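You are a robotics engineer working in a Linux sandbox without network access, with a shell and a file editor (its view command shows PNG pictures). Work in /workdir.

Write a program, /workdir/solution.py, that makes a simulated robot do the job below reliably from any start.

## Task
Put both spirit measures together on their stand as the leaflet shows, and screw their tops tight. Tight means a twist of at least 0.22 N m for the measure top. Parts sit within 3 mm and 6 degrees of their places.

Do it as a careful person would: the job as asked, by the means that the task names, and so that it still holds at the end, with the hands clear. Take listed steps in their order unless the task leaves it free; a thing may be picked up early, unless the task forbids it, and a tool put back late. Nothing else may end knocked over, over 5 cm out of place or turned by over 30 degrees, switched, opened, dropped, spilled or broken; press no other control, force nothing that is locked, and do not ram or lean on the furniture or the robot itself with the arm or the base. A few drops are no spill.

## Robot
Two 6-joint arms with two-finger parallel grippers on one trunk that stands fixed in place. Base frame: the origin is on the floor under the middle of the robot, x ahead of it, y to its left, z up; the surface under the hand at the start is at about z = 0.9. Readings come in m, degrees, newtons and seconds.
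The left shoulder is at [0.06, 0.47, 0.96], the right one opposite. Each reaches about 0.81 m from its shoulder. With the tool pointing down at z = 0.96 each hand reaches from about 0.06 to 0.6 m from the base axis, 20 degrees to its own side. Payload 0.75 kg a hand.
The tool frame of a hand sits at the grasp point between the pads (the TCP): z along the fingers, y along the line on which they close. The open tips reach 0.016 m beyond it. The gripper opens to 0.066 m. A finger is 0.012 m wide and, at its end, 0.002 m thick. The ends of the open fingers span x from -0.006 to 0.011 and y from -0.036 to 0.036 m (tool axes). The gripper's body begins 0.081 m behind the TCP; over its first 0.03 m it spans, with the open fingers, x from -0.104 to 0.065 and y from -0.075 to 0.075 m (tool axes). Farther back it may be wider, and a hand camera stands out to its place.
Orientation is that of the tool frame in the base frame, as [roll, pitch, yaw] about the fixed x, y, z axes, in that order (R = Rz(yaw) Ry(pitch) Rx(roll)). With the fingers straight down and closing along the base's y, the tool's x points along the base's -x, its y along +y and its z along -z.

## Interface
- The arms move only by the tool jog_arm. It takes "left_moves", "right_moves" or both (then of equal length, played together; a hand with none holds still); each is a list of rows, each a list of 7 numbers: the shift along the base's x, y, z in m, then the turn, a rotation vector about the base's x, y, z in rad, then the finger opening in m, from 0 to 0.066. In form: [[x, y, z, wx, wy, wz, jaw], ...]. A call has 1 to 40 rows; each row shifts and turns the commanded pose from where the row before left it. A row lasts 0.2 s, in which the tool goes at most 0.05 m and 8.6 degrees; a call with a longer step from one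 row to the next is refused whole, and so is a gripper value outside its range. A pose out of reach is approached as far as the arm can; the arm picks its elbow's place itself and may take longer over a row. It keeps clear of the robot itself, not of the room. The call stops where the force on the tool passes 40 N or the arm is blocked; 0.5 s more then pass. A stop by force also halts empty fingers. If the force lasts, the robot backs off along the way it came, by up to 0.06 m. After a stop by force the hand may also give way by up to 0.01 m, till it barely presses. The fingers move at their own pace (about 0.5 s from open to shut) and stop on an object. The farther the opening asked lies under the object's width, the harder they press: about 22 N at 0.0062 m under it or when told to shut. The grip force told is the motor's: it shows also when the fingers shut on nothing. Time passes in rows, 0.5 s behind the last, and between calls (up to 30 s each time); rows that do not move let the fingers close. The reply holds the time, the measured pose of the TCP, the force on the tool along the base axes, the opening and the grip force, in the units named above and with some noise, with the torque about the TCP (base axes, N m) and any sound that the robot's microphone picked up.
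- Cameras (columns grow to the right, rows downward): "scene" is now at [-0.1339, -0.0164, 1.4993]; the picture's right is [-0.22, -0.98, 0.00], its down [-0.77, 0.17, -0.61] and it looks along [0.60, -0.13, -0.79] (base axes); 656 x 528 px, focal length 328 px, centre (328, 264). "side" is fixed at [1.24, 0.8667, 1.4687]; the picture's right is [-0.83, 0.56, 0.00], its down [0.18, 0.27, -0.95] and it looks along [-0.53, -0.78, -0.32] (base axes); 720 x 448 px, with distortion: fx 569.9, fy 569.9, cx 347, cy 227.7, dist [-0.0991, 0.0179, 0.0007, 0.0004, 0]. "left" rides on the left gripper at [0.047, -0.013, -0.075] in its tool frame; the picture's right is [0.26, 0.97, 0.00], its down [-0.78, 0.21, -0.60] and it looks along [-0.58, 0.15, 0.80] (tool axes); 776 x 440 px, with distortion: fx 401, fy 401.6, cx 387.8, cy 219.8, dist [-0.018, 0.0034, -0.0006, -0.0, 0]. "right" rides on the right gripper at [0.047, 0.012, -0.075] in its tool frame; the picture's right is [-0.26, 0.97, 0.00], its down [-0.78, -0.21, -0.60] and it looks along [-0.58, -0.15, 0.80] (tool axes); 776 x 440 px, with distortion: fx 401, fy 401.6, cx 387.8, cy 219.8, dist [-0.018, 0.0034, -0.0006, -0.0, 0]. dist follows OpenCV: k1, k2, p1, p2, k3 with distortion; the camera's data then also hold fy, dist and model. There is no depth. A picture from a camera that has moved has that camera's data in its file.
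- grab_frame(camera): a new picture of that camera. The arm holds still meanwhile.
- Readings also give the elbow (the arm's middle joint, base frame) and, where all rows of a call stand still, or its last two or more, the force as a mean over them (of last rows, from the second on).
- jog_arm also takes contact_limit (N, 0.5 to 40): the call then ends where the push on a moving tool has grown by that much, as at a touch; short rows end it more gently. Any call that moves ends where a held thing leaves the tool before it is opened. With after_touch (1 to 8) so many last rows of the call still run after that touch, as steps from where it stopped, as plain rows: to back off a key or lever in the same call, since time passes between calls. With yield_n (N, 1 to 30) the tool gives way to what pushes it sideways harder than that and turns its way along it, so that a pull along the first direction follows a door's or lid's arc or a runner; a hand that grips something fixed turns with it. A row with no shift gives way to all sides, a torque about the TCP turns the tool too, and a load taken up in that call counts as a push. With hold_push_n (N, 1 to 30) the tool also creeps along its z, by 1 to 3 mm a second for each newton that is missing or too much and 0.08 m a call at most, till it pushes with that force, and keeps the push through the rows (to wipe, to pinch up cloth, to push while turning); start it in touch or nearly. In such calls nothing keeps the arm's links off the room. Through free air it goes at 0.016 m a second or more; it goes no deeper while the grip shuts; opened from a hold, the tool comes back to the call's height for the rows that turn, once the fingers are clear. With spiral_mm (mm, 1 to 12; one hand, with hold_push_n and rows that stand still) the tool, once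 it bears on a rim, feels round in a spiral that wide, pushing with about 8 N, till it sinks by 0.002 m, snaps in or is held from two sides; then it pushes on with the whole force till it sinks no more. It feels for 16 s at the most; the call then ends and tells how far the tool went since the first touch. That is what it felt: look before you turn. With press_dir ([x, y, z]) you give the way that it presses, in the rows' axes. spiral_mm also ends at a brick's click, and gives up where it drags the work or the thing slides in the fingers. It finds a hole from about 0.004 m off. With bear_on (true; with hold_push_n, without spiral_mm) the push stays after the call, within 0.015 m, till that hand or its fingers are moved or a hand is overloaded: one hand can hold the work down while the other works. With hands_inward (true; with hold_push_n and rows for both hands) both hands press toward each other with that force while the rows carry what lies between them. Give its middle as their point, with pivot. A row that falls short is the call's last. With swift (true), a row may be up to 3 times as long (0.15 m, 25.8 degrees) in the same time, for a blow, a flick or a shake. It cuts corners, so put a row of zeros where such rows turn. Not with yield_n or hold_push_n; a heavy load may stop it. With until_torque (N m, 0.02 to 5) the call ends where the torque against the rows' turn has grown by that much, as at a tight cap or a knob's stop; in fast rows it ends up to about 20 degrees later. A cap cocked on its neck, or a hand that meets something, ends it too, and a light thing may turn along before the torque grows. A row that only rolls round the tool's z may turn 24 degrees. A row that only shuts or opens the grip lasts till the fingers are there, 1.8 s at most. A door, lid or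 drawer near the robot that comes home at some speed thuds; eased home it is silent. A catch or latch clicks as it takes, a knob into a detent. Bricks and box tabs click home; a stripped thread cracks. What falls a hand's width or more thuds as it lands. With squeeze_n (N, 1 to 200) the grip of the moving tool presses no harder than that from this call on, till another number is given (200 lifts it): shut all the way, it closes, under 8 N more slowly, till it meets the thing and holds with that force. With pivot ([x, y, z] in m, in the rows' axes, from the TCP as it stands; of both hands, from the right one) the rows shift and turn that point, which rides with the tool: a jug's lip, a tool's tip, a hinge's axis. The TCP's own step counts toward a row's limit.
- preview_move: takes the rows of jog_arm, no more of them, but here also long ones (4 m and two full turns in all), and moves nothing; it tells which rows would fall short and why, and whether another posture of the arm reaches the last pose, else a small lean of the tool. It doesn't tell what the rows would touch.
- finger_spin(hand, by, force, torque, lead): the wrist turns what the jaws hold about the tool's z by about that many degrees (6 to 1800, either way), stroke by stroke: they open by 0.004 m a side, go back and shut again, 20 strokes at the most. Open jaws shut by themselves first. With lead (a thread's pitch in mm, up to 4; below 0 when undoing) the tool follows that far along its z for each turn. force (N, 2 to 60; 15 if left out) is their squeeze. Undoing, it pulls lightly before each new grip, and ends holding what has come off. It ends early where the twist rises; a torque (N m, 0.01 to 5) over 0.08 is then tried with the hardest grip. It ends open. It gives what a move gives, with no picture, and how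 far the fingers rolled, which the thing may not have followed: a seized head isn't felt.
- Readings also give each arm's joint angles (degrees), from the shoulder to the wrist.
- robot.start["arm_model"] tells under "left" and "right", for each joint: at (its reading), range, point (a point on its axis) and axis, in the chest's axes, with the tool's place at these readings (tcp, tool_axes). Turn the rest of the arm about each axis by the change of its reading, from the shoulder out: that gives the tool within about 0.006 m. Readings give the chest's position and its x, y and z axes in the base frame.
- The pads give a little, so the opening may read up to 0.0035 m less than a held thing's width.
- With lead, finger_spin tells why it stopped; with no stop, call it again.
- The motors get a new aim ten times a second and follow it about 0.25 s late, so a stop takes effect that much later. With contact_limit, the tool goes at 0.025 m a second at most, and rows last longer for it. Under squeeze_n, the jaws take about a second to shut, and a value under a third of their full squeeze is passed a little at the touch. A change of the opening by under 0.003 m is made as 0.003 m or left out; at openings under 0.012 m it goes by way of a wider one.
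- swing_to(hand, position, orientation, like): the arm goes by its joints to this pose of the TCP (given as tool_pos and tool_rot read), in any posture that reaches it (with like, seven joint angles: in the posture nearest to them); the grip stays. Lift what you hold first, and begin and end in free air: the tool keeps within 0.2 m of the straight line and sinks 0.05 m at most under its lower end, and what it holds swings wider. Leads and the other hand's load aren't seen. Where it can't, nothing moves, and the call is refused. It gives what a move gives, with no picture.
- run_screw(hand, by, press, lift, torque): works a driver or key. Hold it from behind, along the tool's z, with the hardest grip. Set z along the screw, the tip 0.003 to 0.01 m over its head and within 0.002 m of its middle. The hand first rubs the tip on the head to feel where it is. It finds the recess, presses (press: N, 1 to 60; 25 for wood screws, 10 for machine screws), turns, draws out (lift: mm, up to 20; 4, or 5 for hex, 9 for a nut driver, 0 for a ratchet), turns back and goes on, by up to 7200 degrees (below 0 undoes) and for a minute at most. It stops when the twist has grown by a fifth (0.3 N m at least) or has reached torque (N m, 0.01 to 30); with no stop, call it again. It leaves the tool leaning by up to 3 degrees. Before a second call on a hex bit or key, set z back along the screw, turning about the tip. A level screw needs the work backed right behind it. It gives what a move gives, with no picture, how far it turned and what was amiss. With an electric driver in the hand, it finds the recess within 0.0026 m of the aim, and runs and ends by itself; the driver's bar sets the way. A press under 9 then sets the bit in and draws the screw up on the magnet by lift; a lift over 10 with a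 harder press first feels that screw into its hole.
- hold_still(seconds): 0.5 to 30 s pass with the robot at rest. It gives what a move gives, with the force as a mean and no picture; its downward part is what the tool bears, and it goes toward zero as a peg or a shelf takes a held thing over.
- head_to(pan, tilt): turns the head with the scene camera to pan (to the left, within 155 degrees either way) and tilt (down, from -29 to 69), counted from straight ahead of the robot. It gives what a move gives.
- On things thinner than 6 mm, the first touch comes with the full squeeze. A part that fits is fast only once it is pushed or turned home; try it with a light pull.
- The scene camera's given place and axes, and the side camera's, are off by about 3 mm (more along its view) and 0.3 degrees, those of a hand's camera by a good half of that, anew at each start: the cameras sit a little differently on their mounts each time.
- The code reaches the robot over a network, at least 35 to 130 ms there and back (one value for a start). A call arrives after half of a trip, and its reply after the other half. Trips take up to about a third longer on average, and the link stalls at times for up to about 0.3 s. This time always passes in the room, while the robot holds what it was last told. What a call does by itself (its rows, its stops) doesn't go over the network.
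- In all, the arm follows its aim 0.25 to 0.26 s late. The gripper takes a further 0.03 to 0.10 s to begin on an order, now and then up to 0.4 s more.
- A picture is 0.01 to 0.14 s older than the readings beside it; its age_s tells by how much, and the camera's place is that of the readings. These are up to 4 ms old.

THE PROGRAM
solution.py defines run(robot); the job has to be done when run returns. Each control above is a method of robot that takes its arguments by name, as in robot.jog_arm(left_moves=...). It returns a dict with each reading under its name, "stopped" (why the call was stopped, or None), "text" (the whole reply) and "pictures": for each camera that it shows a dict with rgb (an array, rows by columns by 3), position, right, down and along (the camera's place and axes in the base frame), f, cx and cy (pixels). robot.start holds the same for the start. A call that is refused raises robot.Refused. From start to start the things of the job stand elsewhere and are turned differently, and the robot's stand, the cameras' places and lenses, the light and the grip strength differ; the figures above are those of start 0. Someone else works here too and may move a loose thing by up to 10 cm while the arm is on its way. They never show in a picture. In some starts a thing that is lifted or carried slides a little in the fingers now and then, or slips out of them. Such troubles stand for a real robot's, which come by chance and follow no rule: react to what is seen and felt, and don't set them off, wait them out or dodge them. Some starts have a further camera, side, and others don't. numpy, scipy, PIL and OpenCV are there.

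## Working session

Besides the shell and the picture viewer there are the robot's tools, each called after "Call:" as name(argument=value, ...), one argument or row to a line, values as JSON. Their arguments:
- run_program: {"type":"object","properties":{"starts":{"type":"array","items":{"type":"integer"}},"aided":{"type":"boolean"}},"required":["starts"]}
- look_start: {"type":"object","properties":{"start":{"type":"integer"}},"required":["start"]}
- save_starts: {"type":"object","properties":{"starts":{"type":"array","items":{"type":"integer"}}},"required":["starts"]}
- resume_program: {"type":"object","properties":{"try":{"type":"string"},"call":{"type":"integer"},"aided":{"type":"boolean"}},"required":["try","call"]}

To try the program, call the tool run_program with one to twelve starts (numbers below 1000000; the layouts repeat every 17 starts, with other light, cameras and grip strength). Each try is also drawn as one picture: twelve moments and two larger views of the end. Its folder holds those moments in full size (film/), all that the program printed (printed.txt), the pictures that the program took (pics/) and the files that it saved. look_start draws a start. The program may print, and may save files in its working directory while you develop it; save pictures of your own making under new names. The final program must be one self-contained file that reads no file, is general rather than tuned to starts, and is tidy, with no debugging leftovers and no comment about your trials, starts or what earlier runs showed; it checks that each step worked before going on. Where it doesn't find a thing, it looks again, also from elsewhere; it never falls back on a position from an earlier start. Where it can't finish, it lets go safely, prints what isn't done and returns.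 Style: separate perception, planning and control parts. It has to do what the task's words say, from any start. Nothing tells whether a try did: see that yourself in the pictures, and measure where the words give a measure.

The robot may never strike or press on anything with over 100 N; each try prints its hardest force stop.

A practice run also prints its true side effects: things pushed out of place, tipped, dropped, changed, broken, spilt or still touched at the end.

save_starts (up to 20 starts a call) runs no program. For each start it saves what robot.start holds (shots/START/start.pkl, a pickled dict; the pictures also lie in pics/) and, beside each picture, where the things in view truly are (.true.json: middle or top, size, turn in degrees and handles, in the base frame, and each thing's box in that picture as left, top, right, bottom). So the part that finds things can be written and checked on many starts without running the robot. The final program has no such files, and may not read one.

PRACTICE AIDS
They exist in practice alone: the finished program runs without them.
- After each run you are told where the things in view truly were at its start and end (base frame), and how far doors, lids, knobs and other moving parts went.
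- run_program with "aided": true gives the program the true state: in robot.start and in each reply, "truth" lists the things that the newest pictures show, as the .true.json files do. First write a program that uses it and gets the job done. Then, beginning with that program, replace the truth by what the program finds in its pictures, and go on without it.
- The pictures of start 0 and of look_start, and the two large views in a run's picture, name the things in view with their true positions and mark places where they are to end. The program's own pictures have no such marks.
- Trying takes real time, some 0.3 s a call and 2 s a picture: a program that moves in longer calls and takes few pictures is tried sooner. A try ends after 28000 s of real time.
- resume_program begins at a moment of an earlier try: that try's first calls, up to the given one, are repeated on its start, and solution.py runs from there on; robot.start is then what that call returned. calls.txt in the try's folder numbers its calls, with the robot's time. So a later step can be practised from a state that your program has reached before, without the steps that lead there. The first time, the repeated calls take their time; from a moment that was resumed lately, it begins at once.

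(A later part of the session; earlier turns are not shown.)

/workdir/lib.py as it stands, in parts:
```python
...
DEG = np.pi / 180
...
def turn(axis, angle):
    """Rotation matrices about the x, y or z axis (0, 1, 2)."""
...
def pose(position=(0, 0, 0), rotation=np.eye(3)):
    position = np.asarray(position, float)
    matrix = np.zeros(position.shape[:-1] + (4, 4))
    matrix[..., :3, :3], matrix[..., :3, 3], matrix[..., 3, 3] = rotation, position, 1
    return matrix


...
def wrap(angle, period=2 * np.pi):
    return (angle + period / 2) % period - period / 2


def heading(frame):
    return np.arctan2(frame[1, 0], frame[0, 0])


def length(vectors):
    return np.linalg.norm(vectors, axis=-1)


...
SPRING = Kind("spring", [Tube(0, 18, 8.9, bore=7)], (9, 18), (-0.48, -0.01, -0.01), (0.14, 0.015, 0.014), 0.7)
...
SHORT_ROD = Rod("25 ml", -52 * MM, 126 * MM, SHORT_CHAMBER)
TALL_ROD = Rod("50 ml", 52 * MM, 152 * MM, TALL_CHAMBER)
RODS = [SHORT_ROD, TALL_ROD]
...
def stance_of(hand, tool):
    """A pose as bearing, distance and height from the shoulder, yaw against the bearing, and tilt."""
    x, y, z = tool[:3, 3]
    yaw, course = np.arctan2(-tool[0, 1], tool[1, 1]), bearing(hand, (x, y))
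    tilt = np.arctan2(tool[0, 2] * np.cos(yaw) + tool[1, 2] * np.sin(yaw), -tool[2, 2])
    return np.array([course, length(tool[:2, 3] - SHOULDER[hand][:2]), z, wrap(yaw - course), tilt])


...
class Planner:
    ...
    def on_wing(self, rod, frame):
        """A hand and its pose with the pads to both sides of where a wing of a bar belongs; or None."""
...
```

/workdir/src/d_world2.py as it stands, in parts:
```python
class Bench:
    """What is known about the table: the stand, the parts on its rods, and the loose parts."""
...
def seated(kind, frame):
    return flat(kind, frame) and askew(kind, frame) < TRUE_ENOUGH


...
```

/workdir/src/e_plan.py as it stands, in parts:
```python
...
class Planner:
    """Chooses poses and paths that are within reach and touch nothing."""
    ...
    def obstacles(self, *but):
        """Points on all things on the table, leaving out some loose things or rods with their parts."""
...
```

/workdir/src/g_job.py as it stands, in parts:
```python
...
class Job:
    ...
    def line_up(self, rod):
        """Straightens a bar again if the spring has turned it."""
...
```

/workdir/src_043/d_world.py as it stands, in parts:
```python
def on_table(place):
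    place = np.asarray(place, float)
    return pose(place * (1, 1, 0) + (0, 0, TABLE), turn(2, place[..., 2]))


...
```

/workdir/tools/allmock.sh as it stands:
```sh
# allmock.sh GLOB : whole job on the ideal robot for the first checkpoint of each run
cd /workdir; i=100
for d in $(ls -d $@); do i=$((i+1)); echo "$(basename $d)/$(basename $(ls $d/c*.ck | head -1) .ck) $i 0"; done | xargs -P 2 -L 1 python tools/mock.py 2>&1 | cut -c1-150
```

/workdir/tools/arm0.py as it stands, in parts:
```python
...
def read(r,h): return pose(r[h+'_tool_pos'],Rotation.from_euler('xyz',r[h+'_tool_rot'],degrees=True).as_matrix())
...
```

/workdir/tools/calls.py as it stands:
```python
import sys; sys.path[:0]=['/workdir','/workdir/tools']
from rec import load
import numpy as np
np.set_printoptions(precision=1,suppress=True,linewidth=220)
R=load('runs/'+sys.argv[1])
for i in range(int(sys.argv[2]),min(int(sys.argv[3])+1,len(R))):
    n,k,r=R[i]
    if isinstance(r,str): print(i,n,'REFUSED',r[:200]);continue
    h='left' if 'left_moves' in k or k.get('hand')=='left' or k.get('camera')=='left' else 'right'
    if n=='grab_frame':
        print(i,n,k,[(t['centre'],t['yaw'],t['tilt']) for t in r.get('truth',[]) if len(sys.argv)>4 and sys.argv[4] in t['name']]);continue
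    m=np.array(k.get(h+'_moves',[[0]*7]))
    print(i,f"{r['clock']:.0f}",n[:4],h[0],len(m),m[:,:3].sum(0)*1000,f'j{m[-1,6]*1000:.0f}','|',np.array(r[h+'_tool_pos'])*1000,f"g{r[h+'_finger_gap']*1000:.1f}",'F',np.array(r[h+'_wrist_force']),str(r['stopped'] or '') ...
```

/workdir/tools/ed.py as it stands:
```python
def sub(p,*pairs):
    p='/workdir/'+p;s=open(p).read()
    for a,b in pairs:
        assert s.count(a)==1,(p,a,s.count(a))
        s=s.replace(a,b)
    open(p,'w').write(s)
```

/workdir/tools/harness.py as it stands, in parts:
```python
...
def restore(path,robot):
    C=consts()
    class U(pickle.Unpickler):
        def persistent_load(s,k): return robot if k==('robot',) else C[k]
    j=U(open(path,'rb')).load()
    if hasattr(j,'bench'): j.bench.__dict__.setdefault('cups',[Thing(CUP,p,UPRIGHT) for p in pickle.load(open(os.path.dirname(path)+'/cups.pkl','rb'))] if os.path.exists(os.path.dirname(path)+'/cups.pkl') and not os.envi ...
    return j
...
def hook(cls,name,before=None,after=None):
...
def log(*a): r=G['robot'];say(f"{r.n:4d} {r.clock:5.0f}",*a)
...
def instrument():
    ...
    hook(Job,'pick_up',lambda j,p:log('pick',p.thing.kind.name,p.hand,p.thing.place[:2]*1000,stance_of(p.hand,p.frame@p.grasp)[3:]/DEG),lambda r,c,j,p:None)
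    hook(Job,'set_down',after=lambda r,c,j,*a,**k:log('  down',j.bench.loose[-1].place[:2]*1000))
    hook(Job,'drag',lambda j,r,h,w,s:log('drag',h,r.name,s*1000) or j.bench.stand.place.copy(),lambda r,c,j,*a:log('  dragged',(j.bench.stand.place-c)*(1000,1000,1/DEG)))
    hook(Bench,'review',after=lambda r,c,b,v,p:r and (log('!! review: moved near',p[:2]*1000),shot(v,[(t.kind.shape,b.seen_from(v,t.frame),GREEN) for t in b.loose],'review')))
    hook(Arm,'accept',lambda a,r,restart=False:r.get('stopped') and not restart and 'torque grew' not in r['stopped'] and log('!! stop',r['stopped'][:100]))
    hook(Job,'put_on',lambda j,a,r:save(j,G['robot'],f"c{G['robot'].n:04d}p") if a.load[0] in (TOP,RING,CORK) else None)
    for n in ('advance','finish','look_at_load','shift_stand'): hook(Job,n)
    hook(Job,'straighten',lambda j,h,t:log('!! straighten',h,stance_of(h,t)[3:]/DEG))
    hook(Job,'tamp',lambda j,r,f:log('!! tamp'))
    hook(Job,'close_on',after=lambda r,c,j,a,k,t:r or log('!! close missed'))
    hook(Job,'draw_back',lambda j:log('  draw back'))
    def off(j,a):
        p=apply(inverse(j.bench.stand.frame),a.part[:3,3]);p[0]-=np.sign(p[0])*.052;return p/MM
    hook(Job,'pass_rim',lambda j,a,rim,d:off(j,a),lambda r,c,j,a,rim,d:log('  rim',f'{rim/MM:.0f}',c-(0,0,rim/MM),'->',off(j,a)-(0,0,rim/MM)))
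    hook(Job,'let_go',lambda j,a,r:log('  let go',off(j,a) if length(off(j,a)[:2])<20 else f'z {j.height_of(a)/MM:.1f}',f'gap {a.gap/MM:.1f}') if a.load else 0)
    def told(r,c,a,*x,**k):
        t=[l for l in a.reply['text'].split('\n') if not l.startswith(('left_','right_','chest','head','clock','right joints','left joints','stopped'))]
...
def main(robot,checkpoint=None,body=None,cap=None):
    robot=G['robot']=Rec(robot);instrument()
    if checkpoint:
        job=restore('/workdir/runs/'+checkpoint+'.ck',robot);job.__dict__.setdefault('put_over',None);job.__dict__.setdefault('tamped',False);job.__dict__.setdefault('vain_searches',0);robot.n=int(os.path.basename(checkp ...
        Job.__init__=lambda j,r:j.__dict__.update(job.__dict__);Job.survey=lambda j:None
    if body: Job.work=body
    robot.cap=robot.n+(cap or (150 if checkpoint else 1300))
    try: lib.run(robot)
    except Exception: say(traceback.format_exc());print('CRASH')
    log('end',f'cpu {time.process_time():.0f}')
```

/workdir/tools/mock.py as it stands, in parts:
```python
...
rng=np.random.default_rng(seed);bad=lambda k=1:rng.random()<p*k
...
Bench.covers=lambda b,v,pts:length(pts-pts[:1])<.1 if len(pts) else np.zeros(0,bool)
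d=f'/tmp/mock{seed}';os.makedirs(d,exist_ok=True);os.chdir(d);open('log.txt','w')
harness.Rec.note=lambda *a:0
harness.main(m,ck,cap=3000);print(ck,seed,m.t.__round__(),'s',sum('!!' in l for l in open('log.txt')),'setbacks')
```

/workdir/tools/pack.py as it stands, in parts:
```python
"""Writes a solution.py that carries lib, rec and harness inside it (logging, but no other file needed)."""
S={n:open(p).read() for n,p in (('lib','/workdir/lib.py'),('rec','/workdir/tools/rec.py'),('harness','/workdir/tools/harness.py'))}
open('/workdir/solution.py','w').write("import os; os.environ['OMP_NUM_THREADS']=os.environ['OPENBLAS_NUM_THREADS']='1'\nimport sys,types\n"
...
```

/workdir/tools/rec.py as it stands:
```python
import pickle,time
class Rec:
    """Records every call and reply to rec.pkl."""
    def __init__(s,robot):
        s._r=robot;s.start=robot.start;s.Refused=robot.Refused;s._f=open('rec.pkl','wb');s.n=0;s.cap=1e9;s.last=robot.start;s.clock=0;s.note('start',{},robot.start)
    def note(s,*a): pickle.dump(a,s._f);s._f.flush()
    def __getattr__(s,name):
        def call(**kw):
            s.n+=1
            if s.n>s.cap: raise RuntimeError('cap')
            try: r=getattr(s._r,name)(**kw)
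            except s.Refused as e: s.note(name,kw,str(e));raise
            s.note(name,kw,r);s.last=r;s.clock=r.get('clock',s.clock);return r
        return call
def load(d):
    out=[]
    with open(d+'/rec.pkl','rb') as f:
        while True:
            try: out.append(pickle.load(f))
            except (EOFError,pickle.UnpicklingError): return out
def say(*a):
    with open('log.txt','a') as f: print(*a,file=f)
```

```bash
cd /workdir; sed -i 's/TRUE_ENOUGH/IN_LINE/g' src/*.py; python - <<'E'
import sys; sys.path.insert(0,'tools')
from ed import sub
sub('src/d_world.py',('''def on_table(place):''','''IN_LINE = 3.5 * DEG             # by how much a bar may be turned against the stand


def on_table(place):'''))
sub('tools/mock.py',('''d=f'/tmp/mock{seed}\'''','''Bench.sight_bar=lambda b,v,r:None if bad() else pose(rotation=turn(2,rng.normal()*(.25 if bad(5) or os.environ.get('BARS') else .01)))
if os.environ.get('WILD'):
    dr=Bench.dragged
    def dragged(b,rod,shift): dr(b,rod,shift);b.stand.place=b.stand.place+rng.normal(size=3)*(.004,.004,.09)
    Bench.dragged=dragged
    def confirm(b,v,t):
        if t.rod or rng.random()>.04: return True
        b.loose.remove(t);pts=Planner(b).obstacles()[:,:2]
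        ok=b.bare[(length(b.bare-t.place[:2])<.1)&(length(b.bare-t.place[:2])>.03)&(cKDTree(pts).query(b.bare)[0]>t.kind.radius+.01)]
        if len(ok) and not t.on_rails: t.place=np.r_[ok[rng.integers(len(ok))],t.place[2]]
        return False
    Bench.confirm=confirm
d=f'/tmp/mock{seed}\''''),
("""'setbacks')""","""'setbacks',sum('  down' in l for l in open('log.txt')),'ferries')"""))
sub('tools/harness.py',("job.__dict__.setdefault('tamped',False);","job.__dict__.setdefault('tamped',False);job.__dict__.setdefault('crooked',set());"),
("    hook(Job,'tamp'","    hook(Bench,'sight_bar',after=lambda r,c,b,v,rod:log('  bar',rod.name,None if r is None else round(wrap(heading(r),np.pi)/DEG,1)))\n    hook(Job,'tamp'"))
E
sh tools/build.sh; cat tools/build.sh; sh tools/allmock.sh 'runs/043_*' | grep -v "^Both"
```

```text
#!/bin/sh
cd /workdir; cat src/[a-y]_*.py > lib.py
043_start169/c0039 102 913 s 0 setbacks 6 ferries
043_start170/c0033 103 851 s 0 setbacks 5 ferries
043_start168/c0052 101 1088 s 0 setbacks 11 ferries
043_start172/c0036 105 881 s 0 setbacks 5 ferries
043_start171/c0035 104 1002 s 0 setbacks 8 ferries
043_start174/c0033 107 947 s 0 setbacks 7 ferries
043_start173/c0039 106 1083 s 0 setbacks 10 ferries
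043_start175/c0035 108 971 s 0 setbacks 8 ferries
043_start176/c0036 109 927 s 0 setbacks 6 ferries
043_start177/c0033 110 969 s 0 setbacks 6 ferries
043_start178/c0061 111 881 s 0 setbacks 5 ferries
043_start179/c0035 112 988 s 0 setbacks 9 ferries
```

```bash
cd /workdir; ls -d runs/041_* runs/034_* | tr '\n' ' '; cat > tools/wild.sh <<'E'
# wild.sh SEED0 GLOB : whole job on the ideal robot with noisy drags and a mover
cd /workdir; i=$1; shift
for d in $(ls -d $@); do i=$((i+1)); echo "$(basename $d)/$(basename $(ls $d/c*.ck | head -1) .ck) $i 0"; done | WILD=1 xargs -P 2 -L 1 python tools/mock.py 2>&1 | grep -v "^Both" | cut -c1-150
E
sh tools/wild.sh 200 'runs/043_*' 'runs/041_*'
```

```text
runs/034_start144 runs/034_start145 runs/034_start146 runs/034_start147 runs/034_start148 runs/034_start149 runs/034_start150 runs/034_start151 runs/034_start152 runs/034_start153 runs/034_start154 runs/034_start155 runs/041_start156 runs/041_start157 runs/041_start158 runs/041_start159 runs/041_start160 runs/041_start161 runs/041_start162 runs/041_start163 runs/041_start164 runs/041_start165 runs/041_start166 runs/041_start167 041_start157/c0031 202 1002 s 3 setbacks 7 ferries
041_start156/c0029 201 1095 s 3 setbacks 9 ferries
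041_start158/c0034 203 1006 s 3 setbacks 8 ferries
041_start159/c0034 204 967 s 4 setbacks 5 ferries
041_start160/c0029 205 949 s 2 setbacks 4 ferries
041_start161/c0043 206 878 s 1 setbacks 4 ferries
041_start162/c0031 207 935 s 2 setbacks 4 ferries
041_start163/c0029 208 835 s 0 setbacks 2 ferries
041_start164/c0043 209 914 s 1 setbacks 6 ferries
041_start165/c0036 210 975 s 1 setbacks 7 ferries
Cannot finish: a tall chamber is not to be found
Not done: tall chamber on the 50 ml rod, measure top on the 25 ml rod, measure top on the 50 ml rod, cork collar on the 25 ml rod, cork collar on the 
041_start167/c0071 212 974 s 4 setbacks 3 ferries
041_start166/c0035 211 1020 s 3 setbacks 7 ferries
043_start169/c0039 214 982 s 4 setbacks 6 ferries
043_start168/c0052 213 1149 s 1 setbacks 13 ferries
043_start170/c0033 215 960 s 6 setbacks 5 ferries
043_start172/c0036 217 879 s 0 setbacks 5 ferries
043_start171/c0035 216 1097 s 5 setbacks 8 ferries
Cannot finish: no seal ring can be brought to the 50 ml rod
Not done: seal ring on the 50 ml rod, plunger on the 25 ml rod, plunger on the 50 ml rod, short chamber on the 25 ml rod, tall chamber on the 50 ml ro
043_start173/c0039 218 612 s 2 setbacks 9 ferries
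043_start174/c0033 219 1031 s 5 setbacks 7 ferries
043_start175/c0035 220 1007 s 3 setbacks 7 ferries
043_start176/c0036 221 944 s 1 setbacks 6 ferries
043_start177/c0033 222 954 s 1 setbacks 5 ferries
043_start178/c0061 223 918 s 1 setbacks 6 ferries
043_start179/c0035 224 1082 s 6 setbacks 9 ferries
```

```bash
cd /workdir; grep -v "reach\|rim\|let go\|grip\|roll\|held\|see " /tmp/mock212/log.txt | tail -22 | cut -c1-160; echo; grep -v "reach\|rim\|let go\|grip\|roll\|held\|see " /tmp/mock218/log.txt | tail -50 | cut -c1-160
```

```text
 625   910   discover 1 [] doubt []
 627   912   discover 1 [] doubt []
 629   914   discover 1 [] doubt []
 631   916   discover 1 [] doubt []
 633   921   discover 1 [] doubt []
 635   922   discover 1 [] doubt []
 637   927   discover 1 [] doubt []
 639   929   discover 1 [] doubt []
 641   931   discover 1 [] doubt []
 643   932   discover 1 [] doubt []
 645   941   discover 1 [] doubt []
 647   943   discover 1 [] doubt []
 649   951   discover 1 [] doubt []
 651   954   discover 1 [] doubt []
 653   956   discover 1 [] doubt []
 655   959   discover 1 [] doubt []
 657   962   discover 1 [] doubt []
 659   964   discover 1 [] doubt []
 661   967   discover 1 [] doubt []
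 663   970   discover 1 [] doubt []
 663   970 !! Stuck search a tall chamber is not to be found
 664   974 end cpu 23

 139   148   down [ 560. -450.]
 139   148 drag left 25 ml [ 10.9 -89.3   0. ]
 152   184   dragged [  4.2 -83.7  -3.3]
 152   184 drag right 50 ml [ -62.7 -102.3    0. ]
 163   203   dragged [ -44.5 -102.6  -18.1]
 163   203 drag right 50 ml [ -56.2 -106.     0. ]
 174   224   dragged [ -50.5 -109.4  -10.1]
 174   224 pick seal ring right [ 529.1 -321.3] [58.4 20. ]
 190   249   down [500. -60.]
 190   249 drag right 50 ml [-10.6 -38.6   0. ]
 201   272   dragged [-12.8 -36.5  -2.9]
 201   272 == push bar 50 ml
 201   272 pick push bar left [577.8 420.3] [ 0.4 35. ]
 217   298   down [530.  20.]
 217   298 pick push bar right [530.  20.] [-6. 35.]
 241   352   seat 1.00 [0. 0. 0. 0. 0. 0.] []
 241   352 == push bar 25 ml
 243   354   seat 1.00 [0. 0. 0. 0. 0. 0.] []
 243   354 == push bar 50 ml
 245   355   seat 1.00 [0. 0. 0. 0. 0. 0.] []
 245   355 == spring 25 ml
 245   355 pick spring right [473.3  62.9] [ 0. 35.]
 268   395   seat 1.00 [0. 0. 0. 0. 0. 0.] []
 270   397   bar 25 ml 1.4
 270   397 == spring 50 ml
 270   397 pick spring left [475.5 119.2] [ 0. 10.]
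 286   419   down [440.  90.]
 286   419 pick spring right [440.  90.] [ 0. 35.]
 310   468   seat 1.00 [0. 0. 0. 0. 0. 0.] []
 312   469   bar 50 ml -0.5
 312   469 == valve body 25 ml
 312   469 pick valve body right [ 590. -370.] [ 0. 10.]
 332   501   seat 1.00 [0. 0. 0. 0. 0. 0.] []
 332   501 == valve body 50 ml
 332   501 pick valve body right [ 627.8 -437.5] [ 0. 20.]
 352   535   seat 1.00 [0. 0. 0. 0. 0. 0.] []
 352   535 == seal ring 25 ml
 352   535 pick seal ring right [500. -60.] [ 0. 20.]
 356   542 !! Setback pick_up the part is not where it was
 356   542   draw back
 358   547 ?? search seal ring
 360   549   discover 1 ['seal ring'] doubt []
 360   549    found after 1 [(array([ 510.8, -394.1,    0. ]), [1.0, 0.013]), (array([570.,   0.,  73.]), [1.0, 0.0])]
 360   549 pick seal ring right [ 510.8 -394.1] [66.2 10. ]
 382   586   seat 1.00 [0. 0. 0. 0. 0. 0.] []
 382   586 == seal ring 50 ml
 382   586 pick plunger right [418.1 -80.1] [ 0. 10.]
 397   606   down [ 410. -190.]
 397   606 !! Stuck advance no seal ring can be brought to the 50 ml rod
 398   612 end cpu 26
```

```bash
cd /workdir; sed -n 1,12p runs/043_start173/calls.txt | cut -c1-400; cat runs/043_start173/pics/268_right.json | head -c 900; ls -la runs/043_start173/film | head -5; cat tools/pack.py
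```

```text
1 5.2 s jog_arm
2 10.2 s jog_arm
3 11.2 s head_to
4 11.3 s grab_frame
5 26.3 s jog_arm
6 26.3 s grab_frame
7 29.3 s jog_arm
8 29.4 s grab_frame
9 31.3 s jog_arm
10 31.4 s grab_frame
11 34.1 s jog_arm
12 34.2 s grab_frame
{"position": [0.401, -0.0387, 1.0413], "right": [-0.0639, 0.991, 0.1177], "down": [0.1942, -0.1033, 0.9755], "along": [0.9789, 0.0852, -0.1858], "f": 401.0, "cx": 387.8, "cy": 219.8, "fy": 401.6, "dist": [-0.018, 0.0034, -0.0006, -0.0, 0], "model": "radial", "age_s": 0.029}total 2332
drwxr-xr-x 2 agent agent   4096 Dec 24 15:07 .
drwxr-xr-x 4 agent agent   4096 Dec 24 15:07 ..
-rw-r--r-- 1 agent agent 216414 Jan  1  1970 00_0s.png
-rw-r--r-- 1 agent agent 195475 Jan  1  1970 01_26s.png
"""Writes a solution.py that carries lib, rec and harness inside it (logging, but no other file needed)."""
S={n:open(p).read() for n,p in (('lib','/workdir/lib.py'),('rec','/workdir/tools/rec.py'),('harness','/workdir/tools/harness.py'))}
open('/workdir/solution.py','w').write("import os; os.environ['OMP_NUM_THREADS']=os.environ['OPENBLAS_NUM_THREADS']='1'\nimport sys,types\n"
 f"for name,text in {S!r}.items():\n    sys.modules[name]=types.ModuleType(name);exec(compile(text,name+'.py','exec'),sys.modules[name].__dict__)\n"
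 "sys.modules['lib'].cv2.setNumThreads(1)\ndef run(robot): sys.modules['harness'].main(robot)\n")
```

```bash
cd /workdir; grep -h "end cpu" runs/043_*/log.txt | tr '\n' ' '; echo; for f in runs/034_*/log.txt runs/041_*/log.txt runs/043_*/log.txt; do awk -v f=${f:5:12} '/ pick /{p=$4" "$5} /gone from|left the tool|leaves the tool|held thing/{print f, p, substr($0,1,110); n=14} n>0&&/found after|Stuck|seat/{print "      ->",substr($0,1,150); n=0} n>0{n--}' $f; done; echo; grep -h "!!" runs/043_*/log.txt | cut -c12-60 | sort | uniq -c | sort -rn | head -20
```

```text
 772  1604 end cpu 205  628  1304 end cpu 178  601  1204 end cpu 151  721  1454 end cpu 177  620  1267 end cpu 165  374   744 end cpu 165  680  1335 end cpu 156  688  1368 end cpu 166  629  1303 end cpu 172  646  1368 end cpu 162  647  1368 end cpu 172  205   417 end cpu 123 
034_start149 valve body  134   294 !! stop stopped in row 12 (right hand): the held thing left the tool; the commanded pose is now the
034_start149 valve body  144   316 !! stop stopped in row 14 (right hand): the held thing left the tool; the commanded pose is now the
041_start163 valve body  262   552 !! stop stopped in row 5 (right hand): the held thing left the tool; the commanded pose is now the 
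041_start163 valve body  262   552 !! Bump put_on stopped in row 5 (right hand): the held thing left the tool; the commanded pose is n
043_start178 seal ring  335   675 !! stop stopped in row 5 (right hand): the held thing left the tool; the commanded pose is now the 
043_start178 seal ring  335   675 !! Bump put_on stopped in row 5 (right hand): the held thing left the tool; the commanded pose is n
      ->  342   696   seat 0.92 [ -6.5  -4.4   4.7  39.8 -10.  -76.8] []

      8 !! Setback pick_up the part is not where it was
      5 !! close missed
      2 !! tamp
      2 !! Stuck advance no push bar can be brought to th
      1 !! straighten left [-50.8  10. ]
      1 !! straighten left [-49.6  10. ]
      1 !! straighten left [-31.8  30. ]
      1 !! stop stopped in row 8 (left hand): the force o
      1 !! stop stopped in row 7 (left hand): the force o
      1 !! stop stopped in row 6 (left hand): the force o
      1 !! stop stopped in row 5 (right hand): the held t
      1 !! stop stopped in row 1 (left hand): the force o
      1 !! review: moved near [410. -20.]
      1 !! review: moved near [387.6 161.1]
      1 !! Setback set_down something has been moved near
      1 !! Setback pick_up something has been moved near 
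      1 !! Setback advance the part is not on its seat
      1 !! Bump reach stopped in row 8 (left hand): the f
      1 !! Bump reach stopped in row 7 (left hand): the f
      1 !! Bump reach stopped in row 6 (left hand): the f
```

```bash
cd /workdir; grep -B12 -A14 "left the tool" runs/034_start149/log.txt | cut -c1-140 | head -70; echo; grep -B12 -A6 "!! stop.*left the tool" runs/041_start163/log.txt | cut -c1-140; python tools/calls.py 041_start163 250 263 | cut -c1-150
```

```text
 105   225   reach 2 [-0.3  0.1  0.3]
 108   228   held 0.72 0.72 [ 0.2 -0.1  0.5 -0.   1.4 -0. ] gap 31.1
 110   235   held 0.73 0.73 [-0.1 -0.  -0.   0.1  0.1 -0. ] gap 31.1
 112   239   let go z 1.0 gap 31.1
 114   242   down [ 379. -398.]
 114   242 drag left 50 ml [ -14.7 -119.1    0. ]
 117   249   stand 2mm sup 0.73 share 0.96 off 0.6 yaw -0.1
 127   272   stand 2mm sup 0.35 share 0.86 off 3.5 yaw 0.3
 127   272   stand 10mm sup 0.76 share 0.88 off 14.8 yaw -8.1
 127   272   dragged [ -17.6 -117.4 -373.5]
 127   272 drag right 50 ml [   0.5 -120.     0. ]
 130   283   stand 2mm sup 0.73 share 0.94 off 1.0 yaw 0.1
 134   294 !! stop stopped in row 12 (right hand): the held thing left the tool; the commanded pose is now the measured
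 138   301   stand 2mm sup 0.19 share 0.94 off 3.4 yaw -1.8
 138   301   stand 10mm sup 0.80 share 0.91 off 42.1 yaw -2.3
 138   301   dragged [ -8.7 -41.3   3.3]
 138   301 drag right 50 ml [  10.7 -109.5    0. ]
 140   304   stand 2mm sup 0.77 share 0.96 off 0.6 yaw 0.0
 144   316 !! stop stopped in row 14 (right hand): the held thing left the tool; the commanded pose is now the measured
 148   322   stand 2mm sup 0.21 share 0.94 off 7.1 yaw 0.7
 148   322   stand 10mm sup 0.35 share 0.92 off 20.3 yaw 0.9
 150   326   stand 2mm sup 0.23 share 0.92 off 6.7 yaw 0.0
 150   326   stand 10mm sup 0.83 share 1.00 off 47.3 yaw 0.8
 150   326   dragged [ -5.6 -61.1   7.9]
 150   326 drag right 50 ml [ -0. -40.   0.]
 152   329   stand 2mm sup 0.83 share 0.95 off 0.6 yaw 0.0
 162   348   stand 2mm sup 0.83 share 0.97 off 3.9 yaw 2.1
 162   348   dragged [ -1.8 -38.3   1.8]
 162   348 == push bar 50 ml
 162   348 pick push bar right [ 450.  -297.1] [-0.6 30. ]
 164   352   see 1.00 (0.30) (0.27) [ 0.5  0.3 -0.2] 
 166   355   see 0.88 (0.22) (0.21) [-0.3 -0.1  0.1] 
 168   359   reach 2 [ 0.8  0.1 -1. ]

 241   513   rim 152 [-0.2 -0.4  6. ] -> [ -1.1   0.7 -11.6]
 243   517   reach 2 [0.2 0.2 0.6]
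 244   520   rim 52 [-0.2  0.2  4.6] -> [-0.9 -0.3 -8.9]
 245   521   let go [-0.7 -0.7 35.3] gap 18.4
 249   530   stand 2mm sup 0.76 share 0.94 off 0.1 yaw -0.0
 249   530   seat 1.02 [ 0.1 -0.3 -2.4 -0.6 -1.  -0. ] []
 249   530 == valve body 25 ml
 249   530 pick valve body right [ 351.  -339.3] [ 0. 10.]
 251   536   see 1.08 (0.63) [-0.1 -0.3  0.6] 
 253   538   see 1.04 (0.63) [ 0.  -0.2  1. ] 
 258   545   reach 5 [-0.3  0.3  0.3]
 261   549   held 0.70 0.70 [ 0.5 -0.3  0.8  0.  -0.3 -0. ] gap 31.9
 262   552 !! stop stopped in row 5 (right hand): the held thing left the tool; the commanded pose is now the measured 
 262   552 !! Bump put_on stopped in row 5 (right hand): the held thing left the tool; the commanded pose is now the measured one
 262   552   draw back
 267   558 ?? search valve body
 269   570   discover 1 [] doubt [('valve body', array([ 292.4, -245.7]))]
 271   572   discover 1 [] doubt []
 273   575   discover 1 [] doubt []
250 536 jog_ r 22 [  92.1 -237.8 -118.5] j66 | [ 286.7 -349.9  993.6] g66.1 F [4.  3.1 2.6] 
251 grab_frame {'camera': 'right'} []
252 538 jog_ r 6 [ 64.8   6.8 -27.5] j55 | [ 346.3 -345.3  966.2] g56.0 F [-5.  -2.  -0.9] 
253 grab_frame {'camera': 'right'} []
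254 540 jog_ r 5 [ -2.7   5.5 -32.4] j55 | [ 348.1 -340.5  939.2] g56.0 F [1.4 0.1 3.2] 
255 542 jog_ r 5 [-1.5 -0.3 -7.6] j55 | [ 347.7 -339.6  931.8] g56.0 F [0.5 0.6 3.2] 
256 543 jog_ r 2 [-2.2 -2.  -0.4] j55 | [ 346.  -342.1  929.6] g56.0 F [ 2.6 -0.1  1.5] 
257 544 jog_ r 3 [ 4.2  2.9 12.7] j55 | [ 345.5 -341.6  931. ] g56.0 F [-0.1 -0.8 -4.8] 
258 545 jog_ r 2 [2.4 0.3 0.5] j55 | [ 346.3 -340.9  932. ] g56.0 F [-0.8 -0.9 -3.3] 
259 547 jog_ r 2 [0. 0. 0.] j0 | [ 348.1 -340.2  932.9] g31.9 F [1.5 0.7 0.4] 
260 549 jog_ r 4 [-2.5 -1.8 37.7] j0 | [ 347.5 -342.2  969.7] g31.9 F [ 0.   0.4 -4.2] 
261 grab_frame {'camera': 'right'} []
262 552 jog_ r 24 [-51.2 214.  101.3] j0 | [ 345.7 -343.4 1055.4] g0.0 F [3.3 1.6 3.2] stopped in row 5 (right hand): the held thing left the tool; th
263 553 jog_ r 2 [0. 0. 0.] j0 | [ 345.6 -343.4 1055.2] g0.0 F [2.8 1.8 2. ] 
```

```bash
cd /workdir; grep -B4 -A3 "close missed" runs/043_start1{68,69,70,71,72,74,75,76,77,78}/log.txt | cut -c10-140; for s in 168 171 174 175 177; do python tools/lead.py runs/043_start$s v | sed 's/\[/ /g;s/\]/ /g' | awk -v s=$s '{l=sqrt($4*$4+$5*$5); if(l>11) printf "%s:%s(%s,%.0f,z%.0f) ", s,$1,$3,l,$12}'; echo; done; grep -n "== " runs/043_start176/log.txt | head -12
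```

```text
start168/log.txt- 164   349 pick valve body right [ 433.  -186.2] [ 0. 20.]
start168/log.txt- 166   353   see 0.95 (0.55) [0.3 0.5 0.6] 
start168/log.txt- 168   356   see 0.90 (0.56) [-0.3 -0.4  1.1] 
start168/log.txt- 170   360   reach 2 [-0.2 -0.8 -0.8]
start168/log.txt: 172   363 !! close missed
start168/log.txt- 175   367   reach 3 [ 0.6 -0.5  1.3]
start168/log.txt- 178   370   held 0.70 0.74 [ 0.1 -0.   0.8 -0.4  1.4  0. ] gap 32.5
start168/log.txt- 180   377   held 0.69 0.70 [-0.3  0.   0.3 -0.   0.1  0. ] gap 32.5

start168/log.txt- 413   844 pick seal ring right [ 517.9 -368.5] [61.7 10. ]
start168/log.txt- 415   850   see 1.02 [-1.2  0.7  0.8] 
start168/log.txt- 417   853   see 0.91 [-0.8  0.3  1.6] 
start168/log.txt- 419   856   reach 2 [-0.8  0.6 -0.9]
start168/log.txt: 422   861 !! close missed
start168/log.txt- 425   865   reach 3 [-0.3 -0.1  1.5]
start168/log.txt- 429   871   held 0.71 0.70 [ 0.9 -0.2  0.5 -0.1 -1.5  0.3] gap 19.4
start168/log.txt- 431   875   held 0.66 0.68 [ 0.  -0.1 -0.2  0.1 -1.2  0.4] gap 19.4

start171/log.txt- 322   653 pick valve body right [ 523.9 -569. ] [-15.  20.]
start171/log.txt- 324   659   see 1.00 (0.62) [-0.8 -0.   1.4] 
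start171/log.txt- 326   661   see 0.99 (0.55) [-0.9  0.4  1.7] 
start171/log.txt- 328   665   reach 2 [0.4 1.  0.1]
start171/log.txt: 330   668 !! close missed
start171/log.txt- 332   670   reach 2 [0.4 0.7 0.1]
start171/log.txt- 335   674   held 0.55 0.72 [-1.7  0.1  2.1  0.4  1.2  0.1] gap 31.1
start171/log.txt- 337   680   held 0.71 0.71 [-0.   0.1  0.1  0.1 -0.2  0. ] gap 31.1

start175/log.txt- 301   600 pick seal ring right [ 431.  -399.9] [61.7 10. ]
start175/log.txt- 303   605   see 1.04 [ 0.6 -0.1  0.2] 
start175/log.txt- 305   607   see 0.90 [ 0.3 -0.   0.5] 
start175/log.txt- 307   610   reach 2 [-0.5  0.2  0.3]
start175/log.txt: 310   615 !! close missed
start175/log.txt- 314   620   reach 4 [-0.   0.6  0.7]
start175/log.txt- 318   626   held 0.68 0.66 [-0.4  0.1 -0.5 -0.2 -1.6  0.5] gap 19.3
start175/log.txt- 320   633   held 0.72 0.73 [ 0.2  0.1 -0.3 -0.3 -0.9  0.3] gap 19.3
168:192(6,20,z959) 168:193(5,20,z959) 168:204(17,25,z950) 168:205(5,32,z950) 168:206(3,34,z950) 168:218(18,14,z948) 168:219(4,20,z948) 168:220(3,20,z948) 168:231(12,14,z948) 168:232(4,15,z948) 168:250(2,13,z918) 168:runs/043_start168(34,,20,z0) 
171:148(18,22,z950) 171:149(5,32,z950) 171:150(4,37,z951) 171:162(18,14,z948) 171:163(4,16,z948) 171:runs/043_start171(37,,16,z0) 
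174:100(3,11,z948) 174:101(3,16,z948) 174:112(13,12,z947) 174:113(4,16,z946) 174:114(3,19,z946) 174:runs/043_start174(8,,19,z0) 
175:87(4,17,z949) 175:88(3,21,z949) 175:99(9,14,z952) 175:100(4,17,z952) 175:runs/043_start175(7,,21,z0) 
177:96(6,13,z948) 177:97(4,15,z947) 177:runs/043_start177(8,,15,z0) 
6:  36   103 == push bar 25 ml
21:  65   159 == bring
38: 105   236 == push bar 50 ml
62: 158   342 == push bar 25 ml
65: 160   345 == push bar 50 ml
68: 162   348 == spring 25 ml
85: 190   419 == spring 50 ml
112: 237   514 == valve body 25 ml
125: 257   550 == valve body 50 ml
138: 277   586 == seal ring 25 ml
151: 300   627 == seal ring 50 ml
170: 339   700 == plunger 25 ml
```

```bash
cd /workdir; cp solution.py /tmp/solution_043.py; cat tools/stub.py; cat > solution.py <<'E'
import os; os.environ['OMP_NUM_THREADS']=os.environ['OPENBLAS_NUM_THREADS']='1'
import sys; sys.path[:0]=['/workdir','/workdir/tools']
import harness
from lib import *
def body(j):
    j.line_up(SHORT_ROD); j.line_up(TALL_ROD); harness.log('crooked',j.crooked)
def run(robot): harness.main(robot,'043_start176/c0190',body,80)
E
cat > /tmp/t4.py <<'E'
import sys,os,glob; sys.path[:0]=['/workdir','/workdir/tools']
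import harness,lib; from lib import *
for d in sorted(glob.glob('/workdir/runs/04[13]_*')):
    for c in sorted(glob.glob(d+'/c????.ck')):
        j=harness.restore(c,None);b=j.bench
        if all(SPRING in s for s in b.stacks.values()):
            w=[j.planner.on_wing(r,pose(rotation=turn(2,.2))) for r in RODS]
            print(d[-3:],[x and (x[0],(stance_of(*x)[3:]/DEG).round().tolist()) for x in w]);break
E
python /tmp/t4.py
```

```text
import os; os.environ['OMP_NUM_THREADS']=os.environ['OPENBLAS_NUM_THREADS']='1'
import sys; sys.path[:0]=['/workdir','/workdir/tools']
import harness,lib
lib.cv2.setNumThreads(1)
def run(robot): harness.main(robot)
156 [('right', [-141.0, 10.0]), ('right', [54.0, 20.0])]
157 [('right', [46.0, 10.0]), ('left', [-33.0, 35.0])]
159 [('left', [-24.0, 30.0]), ('right', [58.0, 20.0])]
160 [('left', [-45.0, 35.0]), ('right', [31.0, 20.0])]
161 [('right', [65.0, 10.0]), ('right', [-118.0, 20.0])]
162 [('left', [-28.0, 30.0]), ('right', [57.0, 20.0])]
163 [('left', [-30.0, 30.0]), ('right', [43.0, 30.0])]
164 [('right', [-123.0, 10.0]), ('right', [76.0, 20.0])]
165 [('left', [-31.0, 35.0]), ('right', [36.0, 20.0])]
166 [('left', [-18.0, 35.0]), ('right', [53.0, 20.0])]
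167 [('left', [-39.0, 35.0]), ('right', [38.0, 20.0])]
168 [('right', [54.0, 10.0]), ('right', [-112.0, 20.0])]
169 [('left', [-32.0, 35.0]), ('right', [51.0, 20.0])]
170 [('left', [-46.0, 35.0]), ('right', [32.0, 20.0])]
171 [('left', [-33.0, 35.0]), ('right', [51.0, 20.0])]
172 [('left', [-5.0, 35.0]), ('right', [52.0, 20.0])]
174 [('right', [50.0, 10.0]), ('left', [-30.0, 35.0])]
175 [('right', [-147.0, 10.0]), ('right', [47.0, 20.0])]
176 [('left', [-28.0, 30.0]), ('right', [53.0, 20.0])]
177 [('left', [-47.0, 35.0]), ('right', [29.0, 35.0])]
178 [('right', [67.0, 10.0]), ('right', [-116.0, 20.0])]
```

Call:
resume_program(
  try="043_start176",
  call=190,
)

```text
start 176: the program ran to its end; ended at 472 s after 22 calls; force stops 0; side effects: none; picture: runs/044_start176/film.png
truly, at the start (base frame, m): measure stand middle [0.387, 0.065, 0.976], turned -86.0 degrees; push bar middle [0.273, 0.044, 0.906], turned 67.0 degrees; spring middle [0.337, 0.279, 0.909], turned 91.0 degrees; valve body middle [0.455, -0.525, 0.913], turned 45.0 degrees; seal ring middle [0.409, -0.351, 0.915], turned -96.0 degrees; plunger middle [0.349, -0.068, 0.91], turned 1.0 degrees; short chamber middle [0.29, 0.256, 0.921], turned 81.0 degrees; cork collar middle [0.271, -0.526, 0.91], turned 22.0 degrees; push bar middle [0.426, 0.216, 0.906], turned -38.0 degrees; spring middle [0.304, 0.174, 0.909], turned 97.0 degrees; valve body middle [0.325, -0.297, 0.913], turned 76.0 degrees; seal ring middle [0.402, -0.426, 0.915], turned -96.0 degrees; plunger middle [0.449, 0.303, 0.91], turned 14.0 degrees; tall chamber middle [0.277, -0.056, 0.934], turned -116.0 degrees; cork collar middle [0.269, -0.293, 0.91], turned -72.0 degrees; measure top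 middle [0.355, -0.503, 0.918], turned -93.0 degrees
truly, at the end (base frame, m): measure stand middle [0.363, -0.144, 0.976], turned -89.0 degrees; push bar middle [0.363, -0.093, 0.928], turned 91.0 degrees; spring middle [0.337, 0.279, 0.909], turned 91.0 degrees; valve body middle [0.455, -0.525, 0.913], turned 45.0 degrees; seal ring middle [0.409, -0.351, 0.915], turned -96.0 degrees; plunger middle [0.271, -0.117, 0.91], turned -11.0 degrees; short chamber middle [0.29, 0.256, 0.921], turned 81.0 degrees; cork collar middle [0.271, -0.526, 0.91], turned 22.0 degrees; push bar middle [0.365, -0.197, 0.928], turned -87.0 degrees; spring middle [0.362, -0.093, 0.943], turned 39.0 degrees; valve body middle [0.325, -0.297, 0.913], turned 76.0 degrees; seal ring middle [0.402, -0.426, 0.915], turned -96.0 degrees; plunger middle [0.449, 0.303, 0.91], turned 14.0 degrees; tall chamber middle [0.277, -0.056, 0.934], turned -116.0 degrees; cork collar middle [0.269, -0.293, 0.91], turned -72.0 degrees; measure top middle [0.355, -0.503, 0.918], turned -93.0 degrees
Not done: spring on the 50 ml rod, valve body on the 25 ml rod, valve body on the 50 ml rod, seal ring on the 25 ml rod, seal ring on the 50 ml rod, plunger on the 25 ml rod, plunger on the 50 ml rod, short chamber on the 25 ml rod, tall chamber on the 50 ml rod, measure top on the 25 ml rod, measure top on the 50 ml rod, cork collar on the 25 ml rod, cork collar on the 50 ml rod
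```

```bash
cd /workdir; cat runs/044_start176/log.txt | cut -c1-120; python tools/pack.py; cp -r src src_045; python -c "import ast;ast.parse(open('solution.py').read())"; python tools/mock.py 043_start176/c0036 7 0.03 | tail -2 | cut -c1-200
```

```text
 193   429   stand 2mm sup 0.77 share 0.94 off 1.0 yaw -0.2
 193   429   bar 25 ml -12.8
 193   429 !! straighten left [-28.3  30. ]
 202   449   reach 7 [0.  0.3 0.4]
 209   466   stand 2mm sup 0.80 share 0.93 off 0.8 yaw -0.1
 209   466   bar 25 ml -0.5
 211   468   stand 2mm sup 0.74 share 0.94 off 0.5 yaw -0.0
 211   468   bar 50 ml 1.3
 211   468 crooked set()
 212   472 end cpu 2
Both measures are put together and their tops are tight.
043_start176/c0036 7 986 s 6 setbacks 5 ferries
```

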